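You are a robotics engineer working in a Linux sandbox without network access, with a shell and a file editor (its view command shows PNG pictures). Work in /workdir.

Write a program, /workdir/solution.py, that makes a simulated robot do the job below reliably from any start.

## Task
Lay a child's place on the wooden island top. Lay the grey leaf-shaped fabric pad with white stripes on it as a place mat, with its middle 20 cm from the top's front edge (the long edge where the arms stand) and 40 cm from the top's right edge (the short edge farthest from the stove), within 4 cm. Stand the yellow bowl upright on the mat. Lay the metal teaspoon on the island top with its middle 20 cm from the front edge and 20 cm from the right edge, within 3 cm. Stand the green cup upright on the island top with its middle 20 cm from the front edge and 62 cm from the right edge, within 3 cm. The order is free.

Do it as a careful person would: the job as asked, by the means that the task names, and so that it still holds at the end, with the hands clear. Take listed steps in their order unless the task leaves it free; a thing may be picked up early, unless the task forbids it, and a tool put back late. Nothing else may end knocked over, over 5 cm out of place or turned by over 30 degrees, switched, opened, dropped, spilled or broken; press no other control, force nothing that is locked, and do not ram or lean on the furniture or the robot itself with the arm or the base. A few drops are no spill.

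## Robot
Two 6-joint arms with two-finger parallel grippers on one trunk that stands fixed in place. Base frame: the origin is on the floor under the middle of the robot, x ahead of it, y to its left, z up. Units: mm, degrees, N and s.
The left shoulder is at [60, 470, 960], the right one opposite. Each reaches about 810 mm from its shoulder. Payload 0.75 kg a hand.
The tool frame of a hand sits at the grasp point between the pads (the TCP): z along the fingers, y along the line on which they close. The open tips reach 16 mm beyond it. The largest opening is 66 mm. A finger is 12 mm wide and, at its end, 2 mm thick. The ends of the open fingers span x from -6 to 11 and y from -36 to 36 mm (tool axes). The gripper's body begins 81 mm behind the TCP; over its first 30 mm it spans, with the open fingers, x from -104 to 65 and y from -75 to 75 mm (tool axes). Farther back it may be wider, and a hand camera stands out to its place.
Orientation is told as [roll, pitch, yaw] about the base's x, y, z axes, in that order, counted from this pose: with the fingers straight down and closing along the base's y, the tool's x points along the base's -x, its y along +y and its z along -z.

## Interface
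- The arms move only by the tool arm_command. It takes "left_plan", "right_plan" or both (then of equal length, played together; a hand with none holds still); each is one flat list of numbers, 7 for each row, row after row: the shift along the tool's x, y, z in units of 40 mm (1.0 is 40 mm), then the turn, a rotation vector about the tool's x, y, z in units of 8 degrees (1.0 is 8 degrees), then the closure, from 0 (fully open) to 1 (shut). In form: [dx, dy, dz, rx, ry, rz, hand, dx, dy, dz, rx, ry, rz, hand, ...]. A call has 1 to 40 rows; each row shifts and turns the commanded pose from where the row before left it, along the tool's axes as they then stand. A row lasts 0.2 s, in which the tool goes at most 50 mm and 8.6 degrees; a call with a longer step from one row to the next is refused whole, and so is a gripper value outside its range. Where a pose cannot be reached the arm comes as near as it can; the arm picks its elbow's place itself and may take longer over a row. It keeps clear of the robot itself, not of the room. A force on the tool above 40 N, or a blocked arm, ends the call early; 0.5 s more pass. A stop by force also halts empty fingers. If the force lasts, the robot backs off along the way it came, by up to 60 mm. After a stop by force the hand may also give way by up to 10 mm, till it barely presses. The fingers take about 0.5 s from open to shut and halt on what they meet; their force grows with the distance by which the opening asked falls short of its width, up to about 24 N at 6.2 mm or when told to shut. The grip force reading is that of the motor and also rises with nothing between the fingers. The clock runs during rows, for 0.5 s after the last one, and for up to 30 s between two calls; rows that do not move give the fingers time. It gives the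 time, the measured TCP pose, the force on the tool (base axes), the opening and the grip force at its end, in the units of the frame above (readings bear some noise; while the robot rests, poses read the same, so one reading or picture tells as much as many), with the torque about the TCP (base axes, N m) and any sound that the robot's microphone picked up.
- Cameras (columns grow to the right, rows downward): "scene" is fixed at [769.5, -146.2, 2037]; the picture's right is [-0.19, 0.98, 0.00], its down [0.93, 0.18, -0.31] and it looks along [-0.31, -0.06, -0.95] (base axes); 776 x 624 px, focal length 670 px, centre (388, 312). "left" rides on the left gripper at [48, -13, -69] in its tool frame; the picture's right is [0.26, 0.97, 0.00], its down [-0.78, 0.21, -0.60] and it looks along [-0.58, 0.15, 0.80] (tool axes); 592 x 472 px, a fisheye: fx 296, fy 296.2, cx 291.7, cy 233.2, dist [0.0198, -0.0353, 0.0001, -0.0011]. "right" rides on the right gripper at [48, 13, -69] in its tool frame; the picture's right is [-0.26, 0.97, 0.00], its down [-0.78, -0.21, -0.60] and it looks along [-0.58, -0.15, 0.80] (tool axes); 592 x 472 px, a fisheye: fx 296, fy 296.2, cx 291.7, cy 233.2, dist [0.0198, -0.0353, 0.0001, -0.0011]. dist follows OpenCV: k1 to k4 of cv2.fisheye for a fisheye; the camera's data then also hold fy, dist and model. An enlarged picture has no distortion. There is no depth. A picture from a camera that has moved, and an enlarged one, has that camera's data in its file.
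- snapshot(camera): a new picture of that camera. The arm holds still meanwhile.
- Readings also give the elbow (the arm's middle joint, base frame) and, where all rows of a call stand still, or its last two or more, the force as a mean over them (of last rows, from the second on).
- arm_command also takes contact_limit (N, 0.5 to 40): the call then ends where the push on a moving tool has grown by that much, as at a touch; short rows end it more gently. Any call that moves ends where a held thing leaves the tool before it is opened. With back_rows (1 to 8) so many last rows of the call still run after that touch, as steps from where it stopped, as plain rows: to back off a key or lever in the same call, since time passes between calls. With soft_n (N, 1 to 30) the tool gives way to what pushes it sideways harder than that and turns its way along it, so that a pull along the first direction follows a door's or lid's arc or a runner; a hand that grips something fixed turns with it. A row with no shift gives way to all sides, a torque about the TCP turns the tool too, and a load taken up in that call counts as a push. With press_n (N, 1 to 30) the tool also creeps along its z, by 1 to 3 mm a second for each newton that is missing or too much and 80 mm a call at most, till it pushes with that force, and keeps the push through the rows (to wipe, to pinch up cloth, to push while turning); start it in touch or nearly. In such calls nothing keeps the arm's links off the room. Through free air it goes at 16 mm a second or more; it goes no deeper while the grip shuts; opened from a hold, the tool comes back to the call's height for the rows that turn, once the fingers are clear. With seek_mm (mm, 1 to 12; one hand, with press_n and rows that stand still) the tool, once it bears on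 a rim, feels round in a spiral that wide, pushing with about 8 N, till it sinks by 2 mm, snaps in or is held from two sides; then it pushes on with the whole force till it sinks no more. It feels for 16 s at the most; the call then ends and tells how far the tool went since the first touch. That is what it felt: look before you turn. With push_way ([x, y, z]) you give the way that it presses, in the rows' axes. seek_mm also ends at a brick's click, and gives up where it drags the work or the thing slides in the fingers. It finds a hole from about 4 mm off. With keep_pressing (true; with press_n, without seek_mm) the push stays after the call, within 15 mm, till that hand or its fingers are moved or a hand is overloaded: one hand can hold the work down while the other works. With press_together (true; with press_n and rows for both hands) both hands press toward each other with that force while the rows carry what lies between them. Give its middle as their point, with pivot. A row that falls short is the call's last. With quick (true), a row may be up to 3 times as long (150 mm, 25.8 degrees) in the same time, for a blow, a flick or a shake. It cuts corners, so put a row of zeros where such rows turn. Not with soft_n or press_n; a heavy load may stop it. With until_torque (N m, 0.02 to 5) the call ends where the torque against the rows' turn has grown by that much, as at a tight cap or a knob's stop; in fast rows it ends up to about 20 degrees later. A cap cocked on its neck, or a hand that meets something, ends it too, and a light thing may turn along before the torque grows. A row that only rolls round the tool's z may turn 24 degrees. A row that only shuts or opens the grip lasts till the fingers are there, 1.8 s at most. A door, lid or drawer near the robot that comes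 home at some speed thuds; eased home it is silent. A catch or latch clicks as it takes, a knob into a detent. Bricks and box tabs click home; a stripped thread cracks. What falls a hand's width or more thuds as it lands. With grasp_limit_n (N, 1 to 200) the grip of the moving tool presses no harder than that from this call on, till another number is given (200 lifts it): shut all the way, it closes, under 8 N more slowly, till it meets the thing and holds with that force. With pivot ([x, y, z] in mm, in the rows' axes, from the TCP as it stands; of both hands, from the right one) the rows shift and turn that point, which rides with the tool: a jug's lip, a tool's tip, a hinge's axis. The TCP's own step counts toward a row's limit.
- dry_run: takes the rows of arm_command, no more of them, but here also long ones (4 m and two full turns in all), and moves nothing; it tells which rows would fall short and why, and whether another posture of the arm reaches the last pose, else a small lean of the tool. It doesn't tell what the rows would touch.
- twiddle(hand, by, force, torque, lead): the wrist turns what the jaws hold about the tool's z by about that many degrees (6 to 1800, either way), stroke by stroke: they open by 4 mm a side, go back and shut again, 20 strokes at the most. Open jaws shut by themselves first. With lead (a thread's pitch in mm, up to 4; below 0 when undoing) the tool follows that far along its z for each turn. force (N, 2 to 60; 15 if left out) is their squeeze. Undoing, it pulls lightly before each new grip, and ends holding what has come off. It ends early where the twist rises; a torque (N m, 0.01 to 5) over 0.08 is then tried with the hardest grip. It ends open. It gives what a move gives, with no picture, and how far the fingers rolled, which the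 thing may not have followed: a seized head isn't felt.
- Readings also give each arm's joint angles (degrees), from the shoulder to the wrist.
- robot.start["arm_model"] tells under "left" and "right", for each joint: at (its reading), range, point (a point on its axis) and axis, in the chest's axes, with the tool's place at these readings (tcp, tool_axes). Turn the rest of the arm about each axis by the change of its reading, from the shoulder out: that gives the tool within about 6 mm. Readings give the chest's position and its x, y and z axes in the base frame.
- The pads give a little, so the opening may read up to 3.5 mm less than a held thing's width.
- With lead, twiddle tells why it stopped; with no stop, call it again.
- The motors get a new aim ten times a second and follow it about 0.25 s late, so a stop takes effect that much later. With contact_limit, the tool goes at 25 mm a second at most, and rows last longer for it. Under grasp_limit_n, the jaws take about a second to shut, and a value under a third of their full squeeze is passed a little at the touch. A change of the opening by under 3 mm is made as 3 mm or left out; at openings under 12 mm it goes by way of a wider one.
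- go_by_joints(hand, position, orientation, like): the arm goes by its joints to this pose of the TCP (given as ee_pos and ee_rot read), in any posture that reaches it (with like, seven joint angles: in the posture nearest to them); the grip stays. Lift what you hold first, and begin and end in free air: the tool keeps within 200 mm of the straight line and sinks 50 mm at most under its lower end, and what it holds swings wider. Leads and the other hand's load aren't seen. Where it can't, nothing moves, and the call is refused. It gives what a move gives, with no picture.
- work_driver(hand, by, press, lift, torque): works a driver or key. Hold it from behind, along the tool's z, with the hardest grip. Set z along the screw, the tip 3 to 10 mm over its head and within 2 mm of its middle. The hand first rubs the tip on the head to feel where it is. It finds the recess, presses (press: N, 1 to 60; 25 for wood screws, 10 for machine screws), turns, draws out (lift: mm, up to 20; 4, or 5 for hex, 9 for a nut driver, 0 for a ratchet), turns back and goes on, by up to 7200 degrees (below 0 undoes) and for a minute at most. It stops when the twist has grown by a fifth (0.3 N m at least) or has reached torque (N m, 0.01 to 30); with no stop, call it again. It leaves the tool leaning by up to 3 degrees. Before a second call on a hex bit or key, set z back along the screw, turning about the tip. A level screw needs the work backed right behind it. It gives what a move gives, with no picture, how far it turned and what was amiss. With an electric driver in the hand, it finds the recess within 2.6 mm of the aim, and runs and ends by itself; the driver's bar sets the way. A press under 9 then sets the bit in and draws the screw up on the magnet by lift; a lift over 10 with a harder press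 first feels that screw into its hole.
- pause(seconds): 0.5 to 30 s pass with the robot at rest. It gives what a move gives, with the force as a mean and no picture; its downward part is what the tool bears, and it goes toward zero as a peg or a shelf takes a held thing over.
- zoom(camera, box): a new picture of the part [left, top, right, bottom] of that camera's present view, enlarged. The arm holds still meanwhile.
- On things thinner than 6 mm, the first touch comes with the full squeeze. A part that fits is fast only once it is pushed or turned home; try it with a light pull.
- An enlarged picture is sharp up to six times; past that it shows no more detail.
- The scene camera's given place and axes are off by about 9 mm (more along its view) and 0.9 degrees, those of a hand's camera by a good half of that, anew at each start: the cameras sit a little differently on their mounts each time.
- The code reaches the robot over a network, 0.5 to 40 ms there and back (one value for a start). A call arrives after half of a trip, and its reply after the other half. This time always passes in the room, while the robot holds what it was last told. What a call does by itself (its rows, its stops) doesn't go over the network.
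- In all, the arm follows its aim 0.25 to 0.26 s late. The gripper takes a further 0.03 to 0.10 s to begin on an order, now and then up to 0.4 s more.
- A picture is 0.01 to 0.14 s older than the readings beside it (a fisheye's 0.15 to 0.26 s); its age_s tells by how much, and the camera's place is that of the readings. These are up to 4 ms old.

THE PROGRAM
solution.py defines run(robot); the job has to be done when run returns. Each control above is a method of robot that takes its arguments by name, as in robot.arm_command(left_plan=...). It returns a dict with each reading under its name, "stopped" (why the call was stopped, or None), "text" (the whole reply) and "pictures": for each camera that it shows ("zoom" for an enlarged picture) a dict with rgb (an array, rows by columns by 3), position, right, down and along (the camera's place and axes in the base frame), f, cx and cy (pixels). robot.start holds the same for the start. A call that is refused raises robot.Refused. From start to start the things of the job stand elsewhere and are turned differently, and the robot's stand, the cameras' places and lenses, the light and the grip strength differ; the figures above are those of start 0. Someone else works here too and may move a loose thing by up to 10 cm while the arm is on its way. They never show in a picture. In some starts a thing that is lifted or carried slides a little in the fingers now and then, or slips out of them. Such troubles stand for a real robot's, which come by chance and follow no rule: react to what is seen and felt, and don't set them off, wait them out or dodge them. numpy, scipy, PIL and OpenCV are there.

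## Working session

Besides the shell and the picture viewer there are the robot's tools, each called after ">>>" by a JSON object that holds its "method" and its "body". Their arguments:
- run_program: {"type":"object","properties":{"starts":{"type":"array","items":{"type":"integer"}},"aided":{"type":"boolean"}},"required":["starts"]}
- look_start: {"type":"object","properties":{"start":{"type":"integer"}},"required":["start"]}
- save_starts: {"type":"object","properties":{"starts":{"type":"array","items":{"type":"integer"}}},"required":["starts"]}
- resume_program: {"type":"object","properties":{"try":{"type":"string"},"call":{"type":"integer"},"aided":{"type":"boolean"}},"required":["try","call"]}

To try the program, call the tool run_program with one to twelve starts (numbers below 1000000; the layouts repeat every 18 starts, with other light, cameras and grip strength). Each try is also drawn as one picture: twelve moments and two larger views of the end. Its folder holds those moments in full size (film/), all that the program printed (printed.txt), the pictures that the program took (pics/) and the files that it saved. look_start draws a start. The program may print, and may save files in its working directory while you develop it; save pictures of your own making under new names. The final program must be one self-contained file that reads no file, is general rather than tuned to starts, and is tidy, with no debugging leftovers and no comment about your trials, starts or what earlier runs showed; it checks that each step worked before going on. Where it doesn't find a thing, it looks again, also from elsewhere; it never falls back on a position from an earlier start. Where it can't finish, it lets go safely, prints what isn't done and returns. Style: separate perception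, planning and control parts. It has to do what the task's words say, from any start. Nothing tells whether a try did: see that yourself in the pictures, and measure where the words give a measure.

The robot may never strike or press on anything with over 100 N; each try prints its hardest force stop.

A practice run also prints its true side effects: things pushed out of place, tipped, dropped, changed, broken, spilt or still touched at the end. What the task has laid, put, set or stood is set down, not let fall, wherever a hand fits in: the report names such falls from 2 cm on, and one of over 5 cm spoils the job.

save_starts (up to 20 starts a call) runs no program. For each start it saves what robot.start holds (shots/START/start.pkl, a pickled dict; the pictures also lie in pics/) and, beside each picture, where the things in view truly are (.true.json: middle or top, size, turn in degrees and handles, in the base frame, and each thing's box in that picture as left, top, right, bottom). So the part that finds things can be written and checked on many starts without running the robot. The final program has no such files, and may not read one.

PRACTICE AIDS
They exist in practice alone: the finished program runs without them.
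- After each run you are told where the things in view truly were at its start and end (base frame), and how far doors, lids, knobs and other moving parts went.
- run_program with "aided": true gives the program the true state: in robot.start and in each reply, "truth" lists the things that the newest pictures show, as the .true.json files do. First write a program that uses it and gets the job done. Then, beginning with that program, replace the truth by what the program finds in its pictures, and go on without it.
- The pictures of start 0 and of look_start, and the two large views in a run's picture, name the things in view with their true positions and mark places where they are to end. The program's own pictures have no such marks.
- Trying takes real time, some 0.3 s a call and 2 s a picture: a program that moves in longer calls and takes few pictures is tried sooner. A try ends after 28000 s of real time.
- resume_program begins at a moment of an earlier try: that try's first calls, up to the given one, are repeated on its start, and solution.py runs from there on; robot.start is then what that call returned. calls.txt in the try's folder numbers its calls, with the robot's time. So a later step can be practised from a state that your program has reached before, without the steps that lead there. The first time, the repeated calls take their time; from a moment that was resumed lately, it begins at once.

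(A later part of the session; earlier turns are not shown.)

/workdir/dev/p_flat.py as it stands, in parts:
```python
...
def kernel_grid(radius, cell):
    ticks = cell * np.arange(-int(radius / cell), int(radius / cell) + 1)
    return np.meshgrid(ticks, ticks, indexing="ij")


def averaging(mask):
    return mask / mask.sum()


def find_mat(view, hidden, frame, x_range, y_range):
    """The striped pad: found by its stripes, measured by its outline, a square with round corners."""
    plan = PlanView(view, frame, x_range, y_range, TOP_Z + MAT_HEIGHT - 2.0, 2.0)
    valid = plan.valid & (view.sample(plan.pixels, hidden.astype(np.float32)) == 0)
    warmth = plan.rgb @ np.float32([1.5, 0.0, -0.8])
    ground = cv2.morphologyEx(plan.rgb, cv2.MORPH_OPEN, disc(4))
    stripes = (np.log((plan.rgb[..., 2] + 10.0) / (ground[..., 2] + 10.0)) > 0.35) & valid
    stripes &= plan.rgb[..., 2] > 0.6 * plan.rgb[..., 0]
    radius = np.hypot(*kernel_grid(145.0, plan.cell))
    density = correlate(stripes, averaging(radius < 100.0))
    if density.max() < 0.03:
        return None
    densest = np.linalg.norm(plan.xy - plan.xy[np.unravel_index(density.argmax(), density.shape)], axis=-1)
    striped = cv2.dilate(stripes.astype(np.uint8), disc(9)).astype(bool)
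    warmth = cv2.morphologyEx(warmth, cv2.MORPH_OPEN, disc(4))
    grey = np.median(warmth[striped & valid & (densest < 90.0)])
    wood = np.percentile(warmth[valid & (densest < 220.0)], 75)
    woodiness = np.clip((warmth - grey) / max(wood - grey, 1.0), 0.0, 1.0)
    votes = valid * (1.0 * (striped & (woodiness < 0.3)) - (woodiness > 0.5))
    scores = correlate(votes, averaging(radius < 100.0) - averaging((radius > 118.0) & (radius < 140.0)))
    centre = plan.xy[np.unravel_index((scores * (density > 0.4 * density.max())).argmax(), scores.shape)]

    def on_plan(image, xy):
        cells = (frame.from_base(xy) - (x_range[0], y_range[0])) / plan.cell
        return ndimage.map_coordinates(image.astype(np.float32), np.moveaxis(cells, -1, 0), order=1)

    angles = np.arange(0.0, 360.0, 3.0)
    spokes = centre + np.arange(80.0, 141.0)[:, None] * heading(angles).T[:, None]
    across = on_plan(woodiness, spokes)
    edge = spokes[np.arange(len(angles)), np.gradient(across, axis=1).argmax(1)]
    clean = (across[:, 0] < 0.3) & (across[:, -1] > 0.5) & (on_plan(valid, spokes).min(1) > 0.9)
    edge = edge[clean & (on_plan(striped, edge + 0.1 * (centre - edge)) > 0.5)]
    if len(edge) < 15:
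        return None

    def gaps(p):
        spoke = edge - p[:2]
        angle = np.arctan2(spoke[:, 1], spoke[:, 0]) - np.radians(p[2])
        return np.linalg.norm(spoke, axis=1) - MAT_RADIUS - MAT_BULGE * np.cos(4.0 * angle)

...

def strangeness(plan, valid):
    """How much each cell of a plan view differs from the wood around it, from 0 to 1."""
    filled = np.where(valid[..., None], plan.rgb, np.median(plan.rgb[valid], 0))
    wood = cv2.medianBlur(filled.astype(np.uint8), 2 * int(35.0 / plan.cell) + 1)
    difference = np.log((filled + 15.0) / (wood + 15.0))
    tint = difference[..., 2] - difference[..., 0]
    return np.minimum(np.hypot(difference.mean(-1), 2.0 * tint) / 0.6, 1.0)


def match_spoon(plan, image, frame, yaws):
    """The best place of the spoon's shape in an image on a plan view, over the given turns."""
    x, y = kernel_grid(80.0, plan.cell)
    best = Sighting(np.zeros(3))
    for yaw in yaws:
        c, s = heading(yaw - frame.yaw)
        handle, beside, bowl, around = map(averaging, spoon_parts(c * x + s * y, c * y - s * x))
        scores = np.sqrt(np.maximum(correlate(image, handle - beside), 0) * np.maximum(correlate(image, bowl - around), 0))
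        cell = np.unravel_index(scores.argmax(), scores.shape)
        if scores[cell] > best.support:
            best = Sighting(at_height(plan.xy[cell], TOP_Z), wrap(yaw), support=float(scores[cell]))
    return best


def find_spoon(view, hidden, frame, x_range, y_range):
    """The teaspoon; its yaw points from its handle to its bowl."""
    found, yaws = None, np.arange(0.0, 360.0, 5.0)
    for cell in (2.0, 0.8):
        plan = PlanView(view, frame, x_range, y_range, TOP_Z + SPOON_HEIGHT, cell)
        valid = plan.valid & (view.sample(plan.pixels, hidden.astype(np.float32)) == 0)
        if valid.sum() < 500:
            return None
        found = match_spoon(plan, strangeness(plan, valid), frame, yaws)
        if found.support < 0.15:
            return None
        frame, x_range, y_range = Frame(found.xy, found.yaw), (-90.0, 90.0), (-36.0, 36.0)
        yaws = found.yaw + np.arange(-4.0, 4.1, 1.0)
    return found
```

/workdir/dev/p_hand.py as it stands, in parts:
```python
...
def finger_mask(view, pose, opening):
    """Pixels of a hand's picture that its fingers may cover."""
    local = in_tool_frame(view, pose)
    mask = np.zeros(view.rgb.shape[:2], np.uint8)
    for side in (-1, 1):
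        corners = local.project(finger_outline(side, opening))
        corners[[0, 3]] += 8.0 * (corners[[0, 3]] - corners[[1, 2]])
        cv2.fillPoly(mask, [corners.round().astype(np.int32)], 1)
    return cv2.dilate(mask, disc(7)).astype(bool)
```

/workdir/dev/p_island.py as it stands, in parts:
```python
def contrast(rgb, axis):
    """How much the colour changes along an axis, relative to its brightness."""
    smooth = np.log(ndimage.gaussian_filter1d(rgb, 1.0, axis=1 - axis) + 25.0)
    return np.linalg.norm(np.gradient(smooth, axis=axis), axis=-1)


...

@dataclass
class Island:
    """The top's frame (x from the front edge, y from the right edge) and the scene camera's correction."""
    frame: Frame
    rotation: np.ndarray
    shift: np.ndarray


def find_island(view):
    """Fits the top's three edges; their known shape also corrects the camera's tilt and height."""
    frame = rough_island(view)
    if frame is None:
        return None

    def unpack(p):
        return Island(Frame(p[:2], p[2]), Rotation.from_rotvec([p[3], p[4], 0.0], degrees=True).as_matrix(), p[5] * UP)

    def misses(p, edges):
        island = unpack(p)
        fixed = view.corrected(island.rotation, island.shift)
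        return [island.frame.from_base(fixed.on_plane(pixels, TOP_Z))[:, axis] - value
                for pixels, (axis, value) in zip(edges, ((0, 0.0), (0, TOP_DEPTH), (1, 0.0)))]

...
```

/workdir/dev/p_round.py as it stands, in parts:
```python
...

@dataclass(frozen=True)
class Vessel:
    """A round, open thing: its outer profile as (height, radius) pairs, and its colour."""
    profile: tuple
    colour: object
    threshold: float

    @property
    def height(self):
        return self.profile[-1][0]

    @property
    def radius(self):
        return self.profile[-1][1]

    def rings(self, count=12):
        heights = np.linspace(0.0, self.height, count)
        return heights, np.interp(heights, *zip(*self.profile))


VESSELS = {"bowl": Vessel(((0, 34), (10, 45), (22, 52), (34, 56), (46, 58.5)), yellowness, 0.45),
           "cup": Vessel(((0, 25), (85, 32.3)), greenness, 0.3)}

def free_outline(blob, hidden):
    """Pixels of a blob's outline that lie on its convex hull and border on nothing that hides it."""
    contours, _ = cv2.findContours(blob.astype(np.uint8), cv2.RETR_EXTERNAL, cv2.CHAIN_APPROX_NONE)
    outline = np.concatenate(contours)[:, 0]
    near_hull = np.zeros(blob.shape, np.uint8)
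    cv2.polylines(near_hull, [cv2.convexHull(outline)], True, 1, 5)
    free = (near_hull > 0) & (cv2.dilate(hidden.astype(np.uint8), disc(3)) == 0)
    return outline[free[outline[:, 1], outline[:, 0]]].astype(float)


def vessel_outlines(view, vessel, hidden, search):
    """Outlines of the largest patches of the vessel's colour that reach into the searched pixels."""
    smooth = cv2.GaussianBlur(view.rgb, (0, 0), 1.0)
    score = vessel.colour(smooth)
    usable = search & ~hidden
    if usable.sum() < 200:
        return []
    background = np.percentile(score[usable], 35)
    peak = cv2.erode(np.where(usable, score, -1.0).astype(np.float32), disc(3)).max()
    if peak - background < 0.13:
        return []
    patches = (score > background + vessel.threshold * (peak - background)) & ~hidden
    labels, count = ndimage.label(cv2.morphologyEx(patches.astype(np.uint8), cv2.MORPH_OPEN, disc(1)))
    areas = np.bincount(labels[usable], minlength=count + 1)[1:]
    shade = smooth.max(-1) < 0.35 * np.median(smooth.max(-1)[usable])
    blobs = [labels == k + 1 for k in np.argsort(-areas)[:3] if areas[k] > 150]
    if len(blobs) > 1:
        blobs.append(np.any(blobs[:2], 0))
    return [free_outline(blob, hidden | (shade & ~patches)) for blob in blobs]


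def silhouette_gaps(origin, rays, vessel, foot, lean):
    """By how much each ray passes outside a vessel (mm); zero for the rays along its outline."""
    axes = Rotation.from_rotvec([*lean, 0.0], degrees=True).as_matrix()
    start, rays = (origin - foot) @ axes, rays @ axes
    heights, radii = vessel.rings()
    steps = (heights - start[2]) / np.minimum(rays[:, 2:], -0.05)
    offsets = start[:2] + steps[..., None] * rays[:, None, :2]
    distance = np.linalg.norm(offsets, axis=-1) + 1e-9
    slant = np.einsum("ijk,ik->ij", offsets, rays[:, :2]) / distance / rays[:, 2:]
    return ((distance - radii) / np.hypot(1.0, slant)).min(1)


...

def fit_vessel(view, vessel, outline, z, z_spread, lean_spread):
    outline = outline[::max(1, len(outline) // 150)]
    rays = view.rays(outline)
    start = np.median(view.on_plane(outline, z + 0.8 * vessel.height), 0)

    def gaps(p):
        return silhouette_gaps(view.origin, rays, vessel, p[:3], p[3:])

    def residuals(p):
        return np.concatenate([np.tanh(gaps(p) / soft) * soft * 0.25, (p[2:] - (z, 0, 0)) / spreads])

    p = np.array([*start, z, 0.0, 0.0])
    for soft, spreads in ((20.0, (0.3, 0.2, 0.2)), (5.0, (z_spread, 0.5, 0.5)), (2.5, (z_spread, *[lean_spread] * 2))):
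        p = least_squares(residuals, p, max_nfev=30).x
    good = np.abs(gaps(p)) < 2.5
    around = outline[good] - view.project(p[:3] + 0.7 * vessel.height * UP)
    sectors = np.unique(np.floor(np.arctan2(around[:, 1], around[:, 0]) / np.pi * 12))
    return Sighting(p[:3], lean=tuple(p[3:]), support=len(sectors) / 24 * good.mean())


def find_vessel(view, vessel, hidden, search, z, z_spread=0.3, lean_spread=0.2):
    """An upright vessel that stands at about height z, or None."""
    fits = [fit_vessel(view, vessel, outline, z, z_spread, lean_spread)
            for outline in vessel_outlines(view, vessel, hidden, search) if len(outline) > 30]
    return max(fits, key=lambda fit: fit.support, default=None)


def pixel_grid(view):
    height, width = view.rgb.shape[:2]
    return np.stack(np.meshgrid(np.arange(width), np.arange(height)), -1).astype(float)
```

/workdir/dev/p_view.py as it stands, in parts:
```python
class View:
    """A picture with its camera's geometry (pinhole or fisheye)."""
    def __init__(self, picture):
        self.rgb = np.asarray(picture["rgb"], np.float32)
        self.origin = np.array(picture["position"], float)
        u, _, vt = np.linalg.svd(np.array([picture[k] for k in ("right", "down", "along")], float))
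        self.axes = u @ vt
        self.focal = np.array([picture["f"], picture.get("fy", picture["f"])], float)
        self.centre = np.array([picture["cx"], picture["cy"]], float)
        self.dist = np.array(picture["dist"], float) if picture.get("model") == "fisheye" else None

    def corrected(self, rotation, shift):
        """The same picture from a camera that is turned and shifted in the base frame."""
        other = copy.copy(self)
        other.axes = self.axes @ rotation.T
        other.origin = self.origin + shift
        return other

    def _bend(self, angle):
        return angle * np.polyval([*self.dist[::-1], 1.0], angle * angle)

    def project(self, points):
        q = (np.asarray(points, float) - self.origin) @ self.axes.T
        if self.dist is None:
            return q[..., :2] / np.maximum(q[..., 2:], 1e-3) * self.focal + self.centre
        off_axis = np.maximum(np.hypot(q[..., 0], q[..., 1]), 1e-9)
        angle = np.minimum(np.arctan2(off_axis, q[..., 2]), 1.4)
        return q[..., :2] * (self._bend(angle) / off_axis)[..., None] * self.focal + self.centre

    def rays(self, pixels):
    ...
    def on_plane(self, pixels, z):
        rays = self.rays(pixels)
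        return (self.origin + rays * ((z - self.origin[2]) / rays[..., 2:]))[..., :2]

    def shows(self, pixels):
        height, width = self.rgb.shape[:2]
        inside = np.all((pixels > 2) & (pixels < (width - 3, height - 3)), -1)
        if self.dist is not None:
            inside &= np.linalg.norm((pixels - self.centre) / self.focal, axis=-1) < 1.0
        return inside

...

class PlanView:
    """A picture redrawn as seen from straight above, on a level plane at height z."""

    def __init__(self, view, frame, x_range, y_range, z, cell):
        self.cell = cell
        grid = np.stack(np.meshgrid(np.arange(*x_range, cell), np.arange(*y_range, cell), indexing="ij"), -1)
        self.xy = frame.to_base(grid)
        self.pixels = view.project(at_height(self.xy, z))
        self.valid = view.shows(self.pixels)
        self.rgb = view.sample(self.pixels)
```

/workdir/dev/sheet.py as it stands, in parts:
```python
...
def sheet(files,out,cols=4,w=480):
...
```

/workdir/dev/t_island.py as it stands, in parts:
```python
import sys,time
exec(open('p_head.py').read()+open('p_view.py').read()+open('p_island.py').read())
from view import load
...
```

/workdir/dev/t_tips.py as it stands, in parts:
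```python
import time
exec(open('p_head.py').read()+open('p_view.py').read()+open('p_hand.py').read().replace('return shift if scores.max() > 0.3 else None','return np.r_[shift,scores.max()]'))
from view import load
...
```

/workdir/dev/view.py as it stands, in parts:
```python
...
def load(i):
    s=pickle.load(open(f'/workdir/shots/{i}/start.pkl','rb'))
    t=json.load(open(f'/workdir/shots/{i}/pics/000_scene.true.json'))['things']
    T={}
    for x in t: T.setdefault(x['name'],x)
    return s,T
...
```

```bash
cd /workdir/dev; cat > p_head.py <<'EOF'
"""Lays a child's place on the island top: mat, bowl, teaspoon and cup.

The program works in rounds. With both arms parked, the scene camera finds the island's edges
and the things on it; the planner picks the next move that is within reach and clear of
everything else; one arm carries it out, guided by its own camera and by touch. A move that goes
wrong is given up safely and planned afresh from the next picture.

Units are mm and degrees, in the robot's base frame unless a name or comment says otherwise.
"""
import copy
import itertools
from collections import Counter
from dataclasses import dataclass, replace

import cv2
import numpy as np
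from scipy import ndimage
from scipy.optimize import least_squares
from scipy.spatial.transform import Rotation

# Goals as (distance from the front edge, distance from the right edge). The bowl's is the mat's middle.
GOALS = {"mat": (200.0, 400.0), "spoon": (200.0, 200.0), "cup": (200.0, 620.0)}
TOLERANCES = {"mat": 40.0, "bowl": 50.0, "cup": 30.0, "spoon": 30.0}

TOP_Z, TOP_DEPTH, TOP_LENGTH = 905.0, 520.0, 1150.0
MAT_RADIUS, MAT_BULGE, MAT_HEIGHT, MAT_LOOP_REACH = 108.0, 7.0, 18.0, 142.0
SPOON_LENGTH, SPOON_HEIGHT = 140.0, 11.0
CLUTTER_HEIGHT = 150.0

FULL_OPENING, TIP_LENGTH = 66.0, 16.0
FINGER_OUTLINE = np.array([(7.3, 29.6, -15.0), (8.5, 0.3, 16.0), (-0.9, 0.0, 16.0), (-8.4, 0.0, -30.0)])
TOOL_DOWN = np.diag([-1.0, 1.0, -1.0])
X_AXIS, Y_AXIS, UP = np.eye(3)


# ======================================================================== Geometry

def turn(axis, degrees):
    return Rotation.from_rotvec(degrees * axis, degrees=True).as_matrix()


def leaning(lean):
    """The rotation by two small angles about x and y."""
    return Rotation.from_rotvec([lean[0], lean[1], 0.0], degrees=True).as_matrix()


def heading(degrees):
    return np.stack([np.cos(np.radians(degrees)), np.sin(np.radians(degrees))], -1)


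def bearing(vector):
    return float(np.degrees(np.arctan2(vector[1], vector[0])))


def wrap(degrees):
    return (degrees + 180.0) % 360.0 - 180.0


def length(vectors):
    return np.linalg.norm(vectors, axis=-1)


def at_height(xy, z):
    xy = np.asarray(xy, float)
    return np.concatenate([xy, np.broadcast_to(np.asarray(z, float), xy.shape[:-1])[..., None]], -1)


@dataclass(frozen=True)
class Frame:
    """A level frame: its origin and its turn."""
    origin: np.ndarray
    yaw: float = 0.0

    def to_base(self, xy):
        return self.origin + np.asarray(xy, float) @ heading(self.yaw + np.array([0.0, 90.0]))

    def from_base(self, xy):
        return (np.asarray(xy, float) - self.origin) @ heading(self.yaw + np.array([0.0, 90.0])).T


@dataclass(frozen=True)
class Pose:
    """A tool's place; the columns of axes are its x, y and z."""
    position: np.ndarray
    axes: np.ndarray

    def shifted(self, shift):
        return Pose(self.position + shift, self.axes)

    def backed_off(self, distance):
        return self.shifted(-distance * self.axes[:, 2])

    def swung(self, centre, degrees):
        """The pose turned about an upright line through centre."""
        rotation = turn(UP, degrees)
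        return Pose(centre + rotation @ (self.position - centre), rotation @ self.axes)

    def rotation_to(self, other):
        """The rotation vector, in this pose's axes, that turns it into the other."""
        return Rotation.from_matrix(self.axes.T @ other.axes).as_rotvec(degrees=True)

    def toward(self, other, share):
        rotation = Rotation.from_rotvec(share * self.rotation_to(other), degrees=True).as_matrix()
        return Pose(self.position + share * (other.position - self.position), self.axes @ rotation)


# ======================================================================== Perception

def disc(radius):
    return cv2.getStructuringElement(cv2.MORPH_ELLIPSE, (2 * radius + 1,) * 2)


def grown(mask, radius):
    return cv2.dilate(mask.astype(np.uint8), disc(radius)).astype(bool)


@dataclass(frozen=True)
class Sighting:
    """Where a thing was seen: the middle of its underside, its turn and lean, and how well it fitted (0 to 1)."""
    foot: np.ndarray
    yaw: float = 0.0
    lean: tuple = (0.0, 0.0)
    support: float = 0.0

    @property
    def xy(self):
        return self.foot[:2]

EOF
python3 - <<'EOF'
import re
s=open('p_view.py').read()
a=s.index('@dataclass\nclass Frame');b=s.index('class PlanView')
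s=s[:a]+s[b:]
s=s.replace('''    def corrected(''','''    def pixels(self):
        height, width = self.rgb.shape[:2]
        return np.stack(np.meshgrid(np.arange(width), np.arange(height)), -1).astype(float)

    def corrected(''')
s=s.replace('''        self.dist = np.array(picture["dist"], float) if picture.get("model") == "fisheye" else None
''','''        self.dist = np.array(picture["dist"], float) if picture.get("model") == "fisheye" else None
        self.hidden = ~self.shows(self.pixels())
''')
s=s.replace('''    def _bend(''','''    def hiding(self, mask):
        """The same picture with more pixels that are not to be trusted."""
        other = copy.copy(self)
        other.hidden = self.hidden | mask
        return other

    def _bend(''')
s=s.replace("rays[..., 2:]))[..., :2]","np.minimum(rays[..., 2:], -1e-3)))[..., :2]")
s=s.replace("np.linalg.norm((pixels - self.centre) / self.focal, axis=-1)","length((pixels - self.centre) / self.focal)")
s=s.replace('''        self.pixels = view.project(at_height(self.xy, z))
        self.valid = view.shows(self.pixels)
        self.rgb = view.sample(self.pixels)
''','''        pixels = view.project(at_height(self.xy, z))
        self.valid = view.shows(pixels) & (view.sample(pixels, view.hidden.astype(np.float32)) == 0)
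        self.rgb = view.sample(pixels)

    def sample(self, image, xy):
        """Values of an image of the plan's size at points of the base frame."""
        cells = (self.frame.from_base(xy) - self.corner) / self.cell
        return ndimage.map_coordinates(image.astype(np.float32), np.moveaxis(cells, -1, 0), order=1)
''').replace("        self.cell = cell\n","        self.frame, self.corner, self.cell = frame, (x_range[0], y_range[0]), cell\n")
open('p_view.py','w').write(s)

s=open('p_island.py').read()
s=s.replace("np.linalg.norm(np.gradient(smooth, axis=axis), axis=-1)","length(np.gradient(smooth, axis=axis))")
s=s.replace("Rotation.from_rotvec([p[3], p[4], 0.0], degrees=True).as_matrix()","leaning(p[3:5])")
s=s.replace('''@dataclass
class Island''','''@dataclass(frozen=True)
class Island''').replace('''    shift: np.ndarray
''','''    shift: np.ndarray

    def correct(self, scene_view):
        return scene_view.corrected(self.rotation, self.shift)

    def nudged(self, xy):
        """The island and the scene camera moved together, to agree with what a hand has seen."""
        return Island(Frame(self.frame.origin + xy, self.frame.yaw), self.rotation, self.shift + at_height(xy, 0.0))

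    def inside(self, xy):
        """How far points lie inside the top's edges."""
        local = self.frame.from_base(xy)
        return np.minimum(local, (TOP_DEPTH, TOP_LENGTH) - local).min(-1)
''').replace("view.corrected(island.rotation, island.shift)","island.correct(view)")
open('p_island.py','w').write(s)

s=open('p_hand.py').read()
s=s.replace("return cv2.dilate(mask, disc(7)).astype(bool)","""red, _, blue = np.moveaxis(view.rgb, -1, 0)
    knuckles = grown(mask, 40) & (view.rgb[..., 1] < 1.25 * red + 4.0) & (red < 90.0) & (red < 1.3 * blue + 4.0)
    return grown(mask, 7) | cv2.morphologyEx(knuckles.astype(np.uint8), cv2.MORPH_OPEN, disc(4)).astype(bool) & grown(mask, 25)""") if 0 else s.replace("cv2.dilate(mask, disc(7)).astype(bool)","grown(mask, 7)")
open('p_hand.py','w').write(s)

s=open('p_round.py').read()
s=s.replace("((0, 34), (10, 45), (22, 52), (34, 56), (46, 58.5))","((0, 26), (8, 38), (16, 46), (24, 51), (32, 54), (46, 57.5))").replace("((0, 25), (85, 32.3))","((0, 25.3), (85, 32))")
a=s.index('@dataclass\nclass Sighting');b=s.index('def fit_vessel');s=s[:a]+s[b:]
s=s[:s.index('def pixel_grid')].rstrip()+'\n\n'
s=s.replace("def vessel_outlines(view, vessel, hidden, search):","def vessel_outlines(view, vessel, search):").replace("search & ~hidden","search & ~view.hidden").replace(") & ~hidden",") & ~view.hidden").replace("free_outline(blob, hidden | (shade","free_outline(blob, view.hidden | (shade")
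s=s.replace("def find_vessel(view, vessel, hidden, search,","def find_vessel(view, vessel, search,").replace("vessel_outlines(view, vessel, hidden, search)","vessel_outlines(view, vessel, search)")
s=s.replace("(cv2.dilate(hidden.astype(np.uint8), disc(3)) == 0)","~grown(hidden, 3)").replace("Rotation.from_rotvec([*lean, 0.0], degrees=True).as_matrix()","leaning(lean)").replace("np.linalg.norm(offsets, axis=-1)","length(offsets)")
s=s.replace("    return max(fits, key=lambda fit: fit.support, default=None)","    return max((fit for fit in fits if fit.support > 0.3), key=lambda fit: fit.support, default=None)")
s=s.replace('''as (height, radius) pairs, and its colour."""''','''as (height, radius) pairs, and how to tell its colour."""''')
open('p_round.py','w').write(s)

s=open('p_flat.py').read()
s=s.replace("def find_mat(view, hidden, frame","def find_mat(view, frame").replace("def find_spoon(view, hidden, frame","def find_spoon(view, frame")
s=s.replace("    valid = plan.valid & (view.sample(plan.pixels, hidden.astype(np.float32)) == 0)\n    warmth","    valid = plan.valid\n    warmth")
s=s.replace("        valid = plan.valid & (view.sample(plan.pixels, hidden.astype(np.float32)) == 0)\n        if valid.sum()","        if plan.valid.sum()")
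a=s.index("    def on_plan(");b=s.index("    angles = np.arange(0.0, 360.0, 3.0)");s=s[:a]+s[b:]
s=s.replace("on_plan(","plan.sample(").replace("heading(angles).T[:, None]","heading(angles)[:, None]")
s=s.replace("np.linalg.norm(plan.xy - plan.xy[np.unravel_index(density.argmax(), density.shape)], axis=-1)","length(plan.xy - plan.xy[peak_cell(density)])")
s=s.replace("plan.xy[np.unravel_index((scores * (density > 0.4 * density.max())).argmax(), scores.shape)]","plan.xy[peak_cell(scores * (density > 0.4 * density.max()))]").replace("np.unravel_index(scores.argmax(), scores.shape)","peak_cell(scores)")
s=s.replace("def averaging(","def peak_cell(image):\n    return np.unravel_index(image.argmax(), image.shape)\n\n\ndef averaging(")
s=s.replace("cv2.dilate(stripes.astype(np.uint8), disc(9)).astype(bool)","grown(stripes, 9)").replace("np.linalg.norm(spoke, axis=1)","length(spoke)")
s=s.replace("def strangeness(plan, valid):","def strangeness(plan):").replace("np.where(valid[..., None], plan.rgb, np.median(plan.rgb[valid], 0))","np.where(plan.valid[..., None], plan.rgb, np.median(plan.rgb[plan.valid], 0))").replace("strangeness(plan, valid)","strangeness(plan)")
s=s.replace("def match_spoon(plan, image, frame, yaws):","def match_spoon(plan, yaws):").replace("yaw - frame.yaw)","yaw - plan.frame.yaw)").replace("match_spoon(plan, strangeness(plan), frame, yaws)","match_spoon(plan, yaws)").replace("    x, y = kernel_grid(80.0, plan.cell)\n","    image = strangeness(plan)\n    x, y = kernel_grid(80.0, plan.cell)\n").replace("shape in an image on a plan view","shape on a plan view")
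s=s.replace("found.support < 0.15","found.support < 0.25")
open('p_flat.py','w').write(s)
EOF
cat > p_survey.py <<'EOF'

def surface_points(name, sighting):
    """Points spread over a thing's outside."""
    around = heading(np.arange(0.0, 360.0, 10.0))
    if name in VESSELS:
        local = np.concatenate([at_height(radius * around, height) for height, radius in zip(*VESSELS[name].rings(5))])
    elif name == "mat":
        local = at_height((MAT_RADIUS + MAT_BULGE) * heading(np.arange(0.0, 360.0, 4.0)), MAT_HEIGHT)
    else:
        handle = np.linspace((-SPOON_LENGTH / 2, 0.0), (23.0, 0.0), 10)
        local = at_height(np.concatenate([handle, (46.5, 0.0) + (23.0, 14.0) * around[::3]]), SPOON_HEIGHT)
    return sighting.foot + local @ turn(UP, sighting.yaw).T


def covered_by(view, things, margin):
    """The pixels that show these things or lie within a margin (mm) of them."""
    mask = np.zeros(view.rgb.shape[:2], np.uint8)
    offsets = at_height(margin * heading(np.arange(0.0, 360.0, 45.0)), 0.0)
    for name, sighting in things.items():
        pixels = view.project((surface_points(name, sighting)[:, None] + offsets).reshape(-1, 3))
        pixels = np.clip(pixels, -3000, 3000).round().astype(np.int32)
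        cv2.fillConvexPoly(mask, cv2.convexHull(pixels), 1)
    return mask.astype(bool)


def ground_height(xy, things):
    """The height of what a thing at this place stands on: the mat or the top."""
    on_mat = "mat" in things and length(xy - things["mat"].xy) < MAT_RADIUS
    return TOP_Z + MAT_HEIGHT * on_mat


def find_thing(view, name, island, others, near=None):
    """Looks for a thing on the whole top, or near a place. A hand's camera is allowed to be off in tilt and height."""
    by_hand = view.dist is not None
    area = (island.frame, (-40.0, TOP_DEPTH + 40.0), (-60.0, TOP_LENGTH))
    if near is not None:
        area = (Frame(near), (-220.0, 220.0), (-220.0, 220.0))
    if name == "mat":
        found = find_mat(view, *area)
        return found if found and found.support > 0.2 else None
    on_top = view.on_plane(view.pixels(), TOP_Z)
    inside = island.inside(on_top) > (8.0 if by_hand else 3.0)
    if name == "spoon":
        return find_spoon(view.hiding(~inside | covered_by(view, others, 4.0)), *area)
    if near is not None:
        inside &= length(on_top - near) < 260.0
    spreads = (6.0, 4.0) if by_hand else (0.3, 0.2)
    found = find_vessel(view, VESSELS[name], inside, TOP_Z if near is None else ground_height(near, others), *spreads)
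    if found and near is None and ground_height(found.xy, others) > TOP_Z:
        found = find_vessel(view, VESSELS[name], inside, TOP_Z + MAT_HEIGHT, *spreads)
    return found


def find_clutter(view, island, things):
    """Points on the outlines of all else that stands on the top."""
    known = covered_by(view, things, 12.0)
    plan = PlanView(view.hiding(known), island.frame, (14.0, TOP_DEPTH - 14.0), (14.0, TOP_LENGTH - 14.0), TOP_Z, 2.0)
    edges = (np.hypot(contrast(plan.rgb, 0), contrast(plan.rgb, 1)) > 0.2) & ~grown(~plan.valid, 2)
    if "mat" in things:
        edges &= length(plan.xy - things["mat"].xy) > MAT_LOOP_REACH + 8.0
    labels, _ = ndimage.label(grown(edges, 2))
    edges &= np.bincount(labels.ravel(), edges.ravel())[labels] > 25
    return np.unique(np.round(plan.xy[edges] / 10.0), axis=0) * 10.0


@dataclass(frozen=True)
class Layout:
    """What is known of the island top: the job's things by name, and the outlines of everything else."""
    island: Island
    things: dict
    clutter: np.ndarray

    def others(self, name):
        return {other: sighting for other, sighting in self.things.items() if other != name}

    def nudged(self, xy):
        things = {name: replace(seen, foot=seen.foot + at_height(xy, 0.0)) for name, seen in self.things.items()}
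        return Layout(self.island.nudged(xy), things, self.clutter + xy)


def survey(scene_view, island):
    view, things = island.correct(scene_view), {}
    for name in TOLERANCES:
        found = find_thing(view, name, island, things)
        if found:
            things[name] = found
    return Layout(island, things, find_clutter(view, island, things))

EOF
cat > perc.py <<'EOF'
import pickle,time
exec(''.join(open(f'/workdir/dev/p_{n}.py').read() for n in 'head view island hand round flat survey'.split()))
np.set_printoptions(precision=1,suppress=True,linewidth=200)
EOF
cat > t_survey.py <<'EOF'
exec(open('perc.py').read())
from view import load
from sheet import sheet
TN={'mat':'pot holder','bowl':'toddler bowl','cup':'toddler cup','spoon':'teaspoon'};E={n:[] for n in TN};ims=[];LAY={}
for i in range(58):
    s,T=load(i); v=View(s['pictures']['scene']); c=np.array(T['island top']['top'][:2])-(260,400)
    isl=find_island(v);L=survey(v,isl)
    LAY[i]=L.clutter-isl.frame.origin+c
    for n in TN:
        if n not in L.things: print(i,n,'none');continue
        f=L.things[n];e=isl.frame.from_base(f.xy)-(np.array(T[TN[n]]['centre'][:2])-c)+((13,0) if n=='mat' else 0);E[n].append([*e,f.support*100])
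        if np.abs(e).max()>6: print(i,n,e,round(f.support,2))
    if i in(0,5,11,24,28,37,45,46):
        im=s['pictures']['scene']['rgb'][...,::-1].copy()
        for q in isl.correct(v).project(at_height(L.clutter,TOP_Z)): cv2.circle(im,tuple(q.astype(int)),2,(255,0,0),-1)
        ims.append(im)
for n in E: e=np.array(E[n]);print(n,np.median(e,0),e.std(0),e[:,2].min())
sheet(ims,'../tmp/s.png',4,440);pickle.dump(LAY,open('clutter.pkl','wb'))
EOF
python3 t_survey.py
```

```text
16 spoon [-4.2 23.1] 0.61
20 spoon [-67.5  15.4] 0.41
39 bowl none
51 spoon [-68.7 493.6] 0.4
mat [ 0.3 -0.2 83.3] [1.6 2.1 5.5] 72.5
bowl [ 0.   1.7 66.3] [ 0.8  1.6 21.1] 33.86243386243386
cup [-1.8  2.2 99.4] [1.  1.3 9.1] 62.5
spoon [-0.   1.2 71.2] [12.4 64.1  8.9] 40.124884247779846
```

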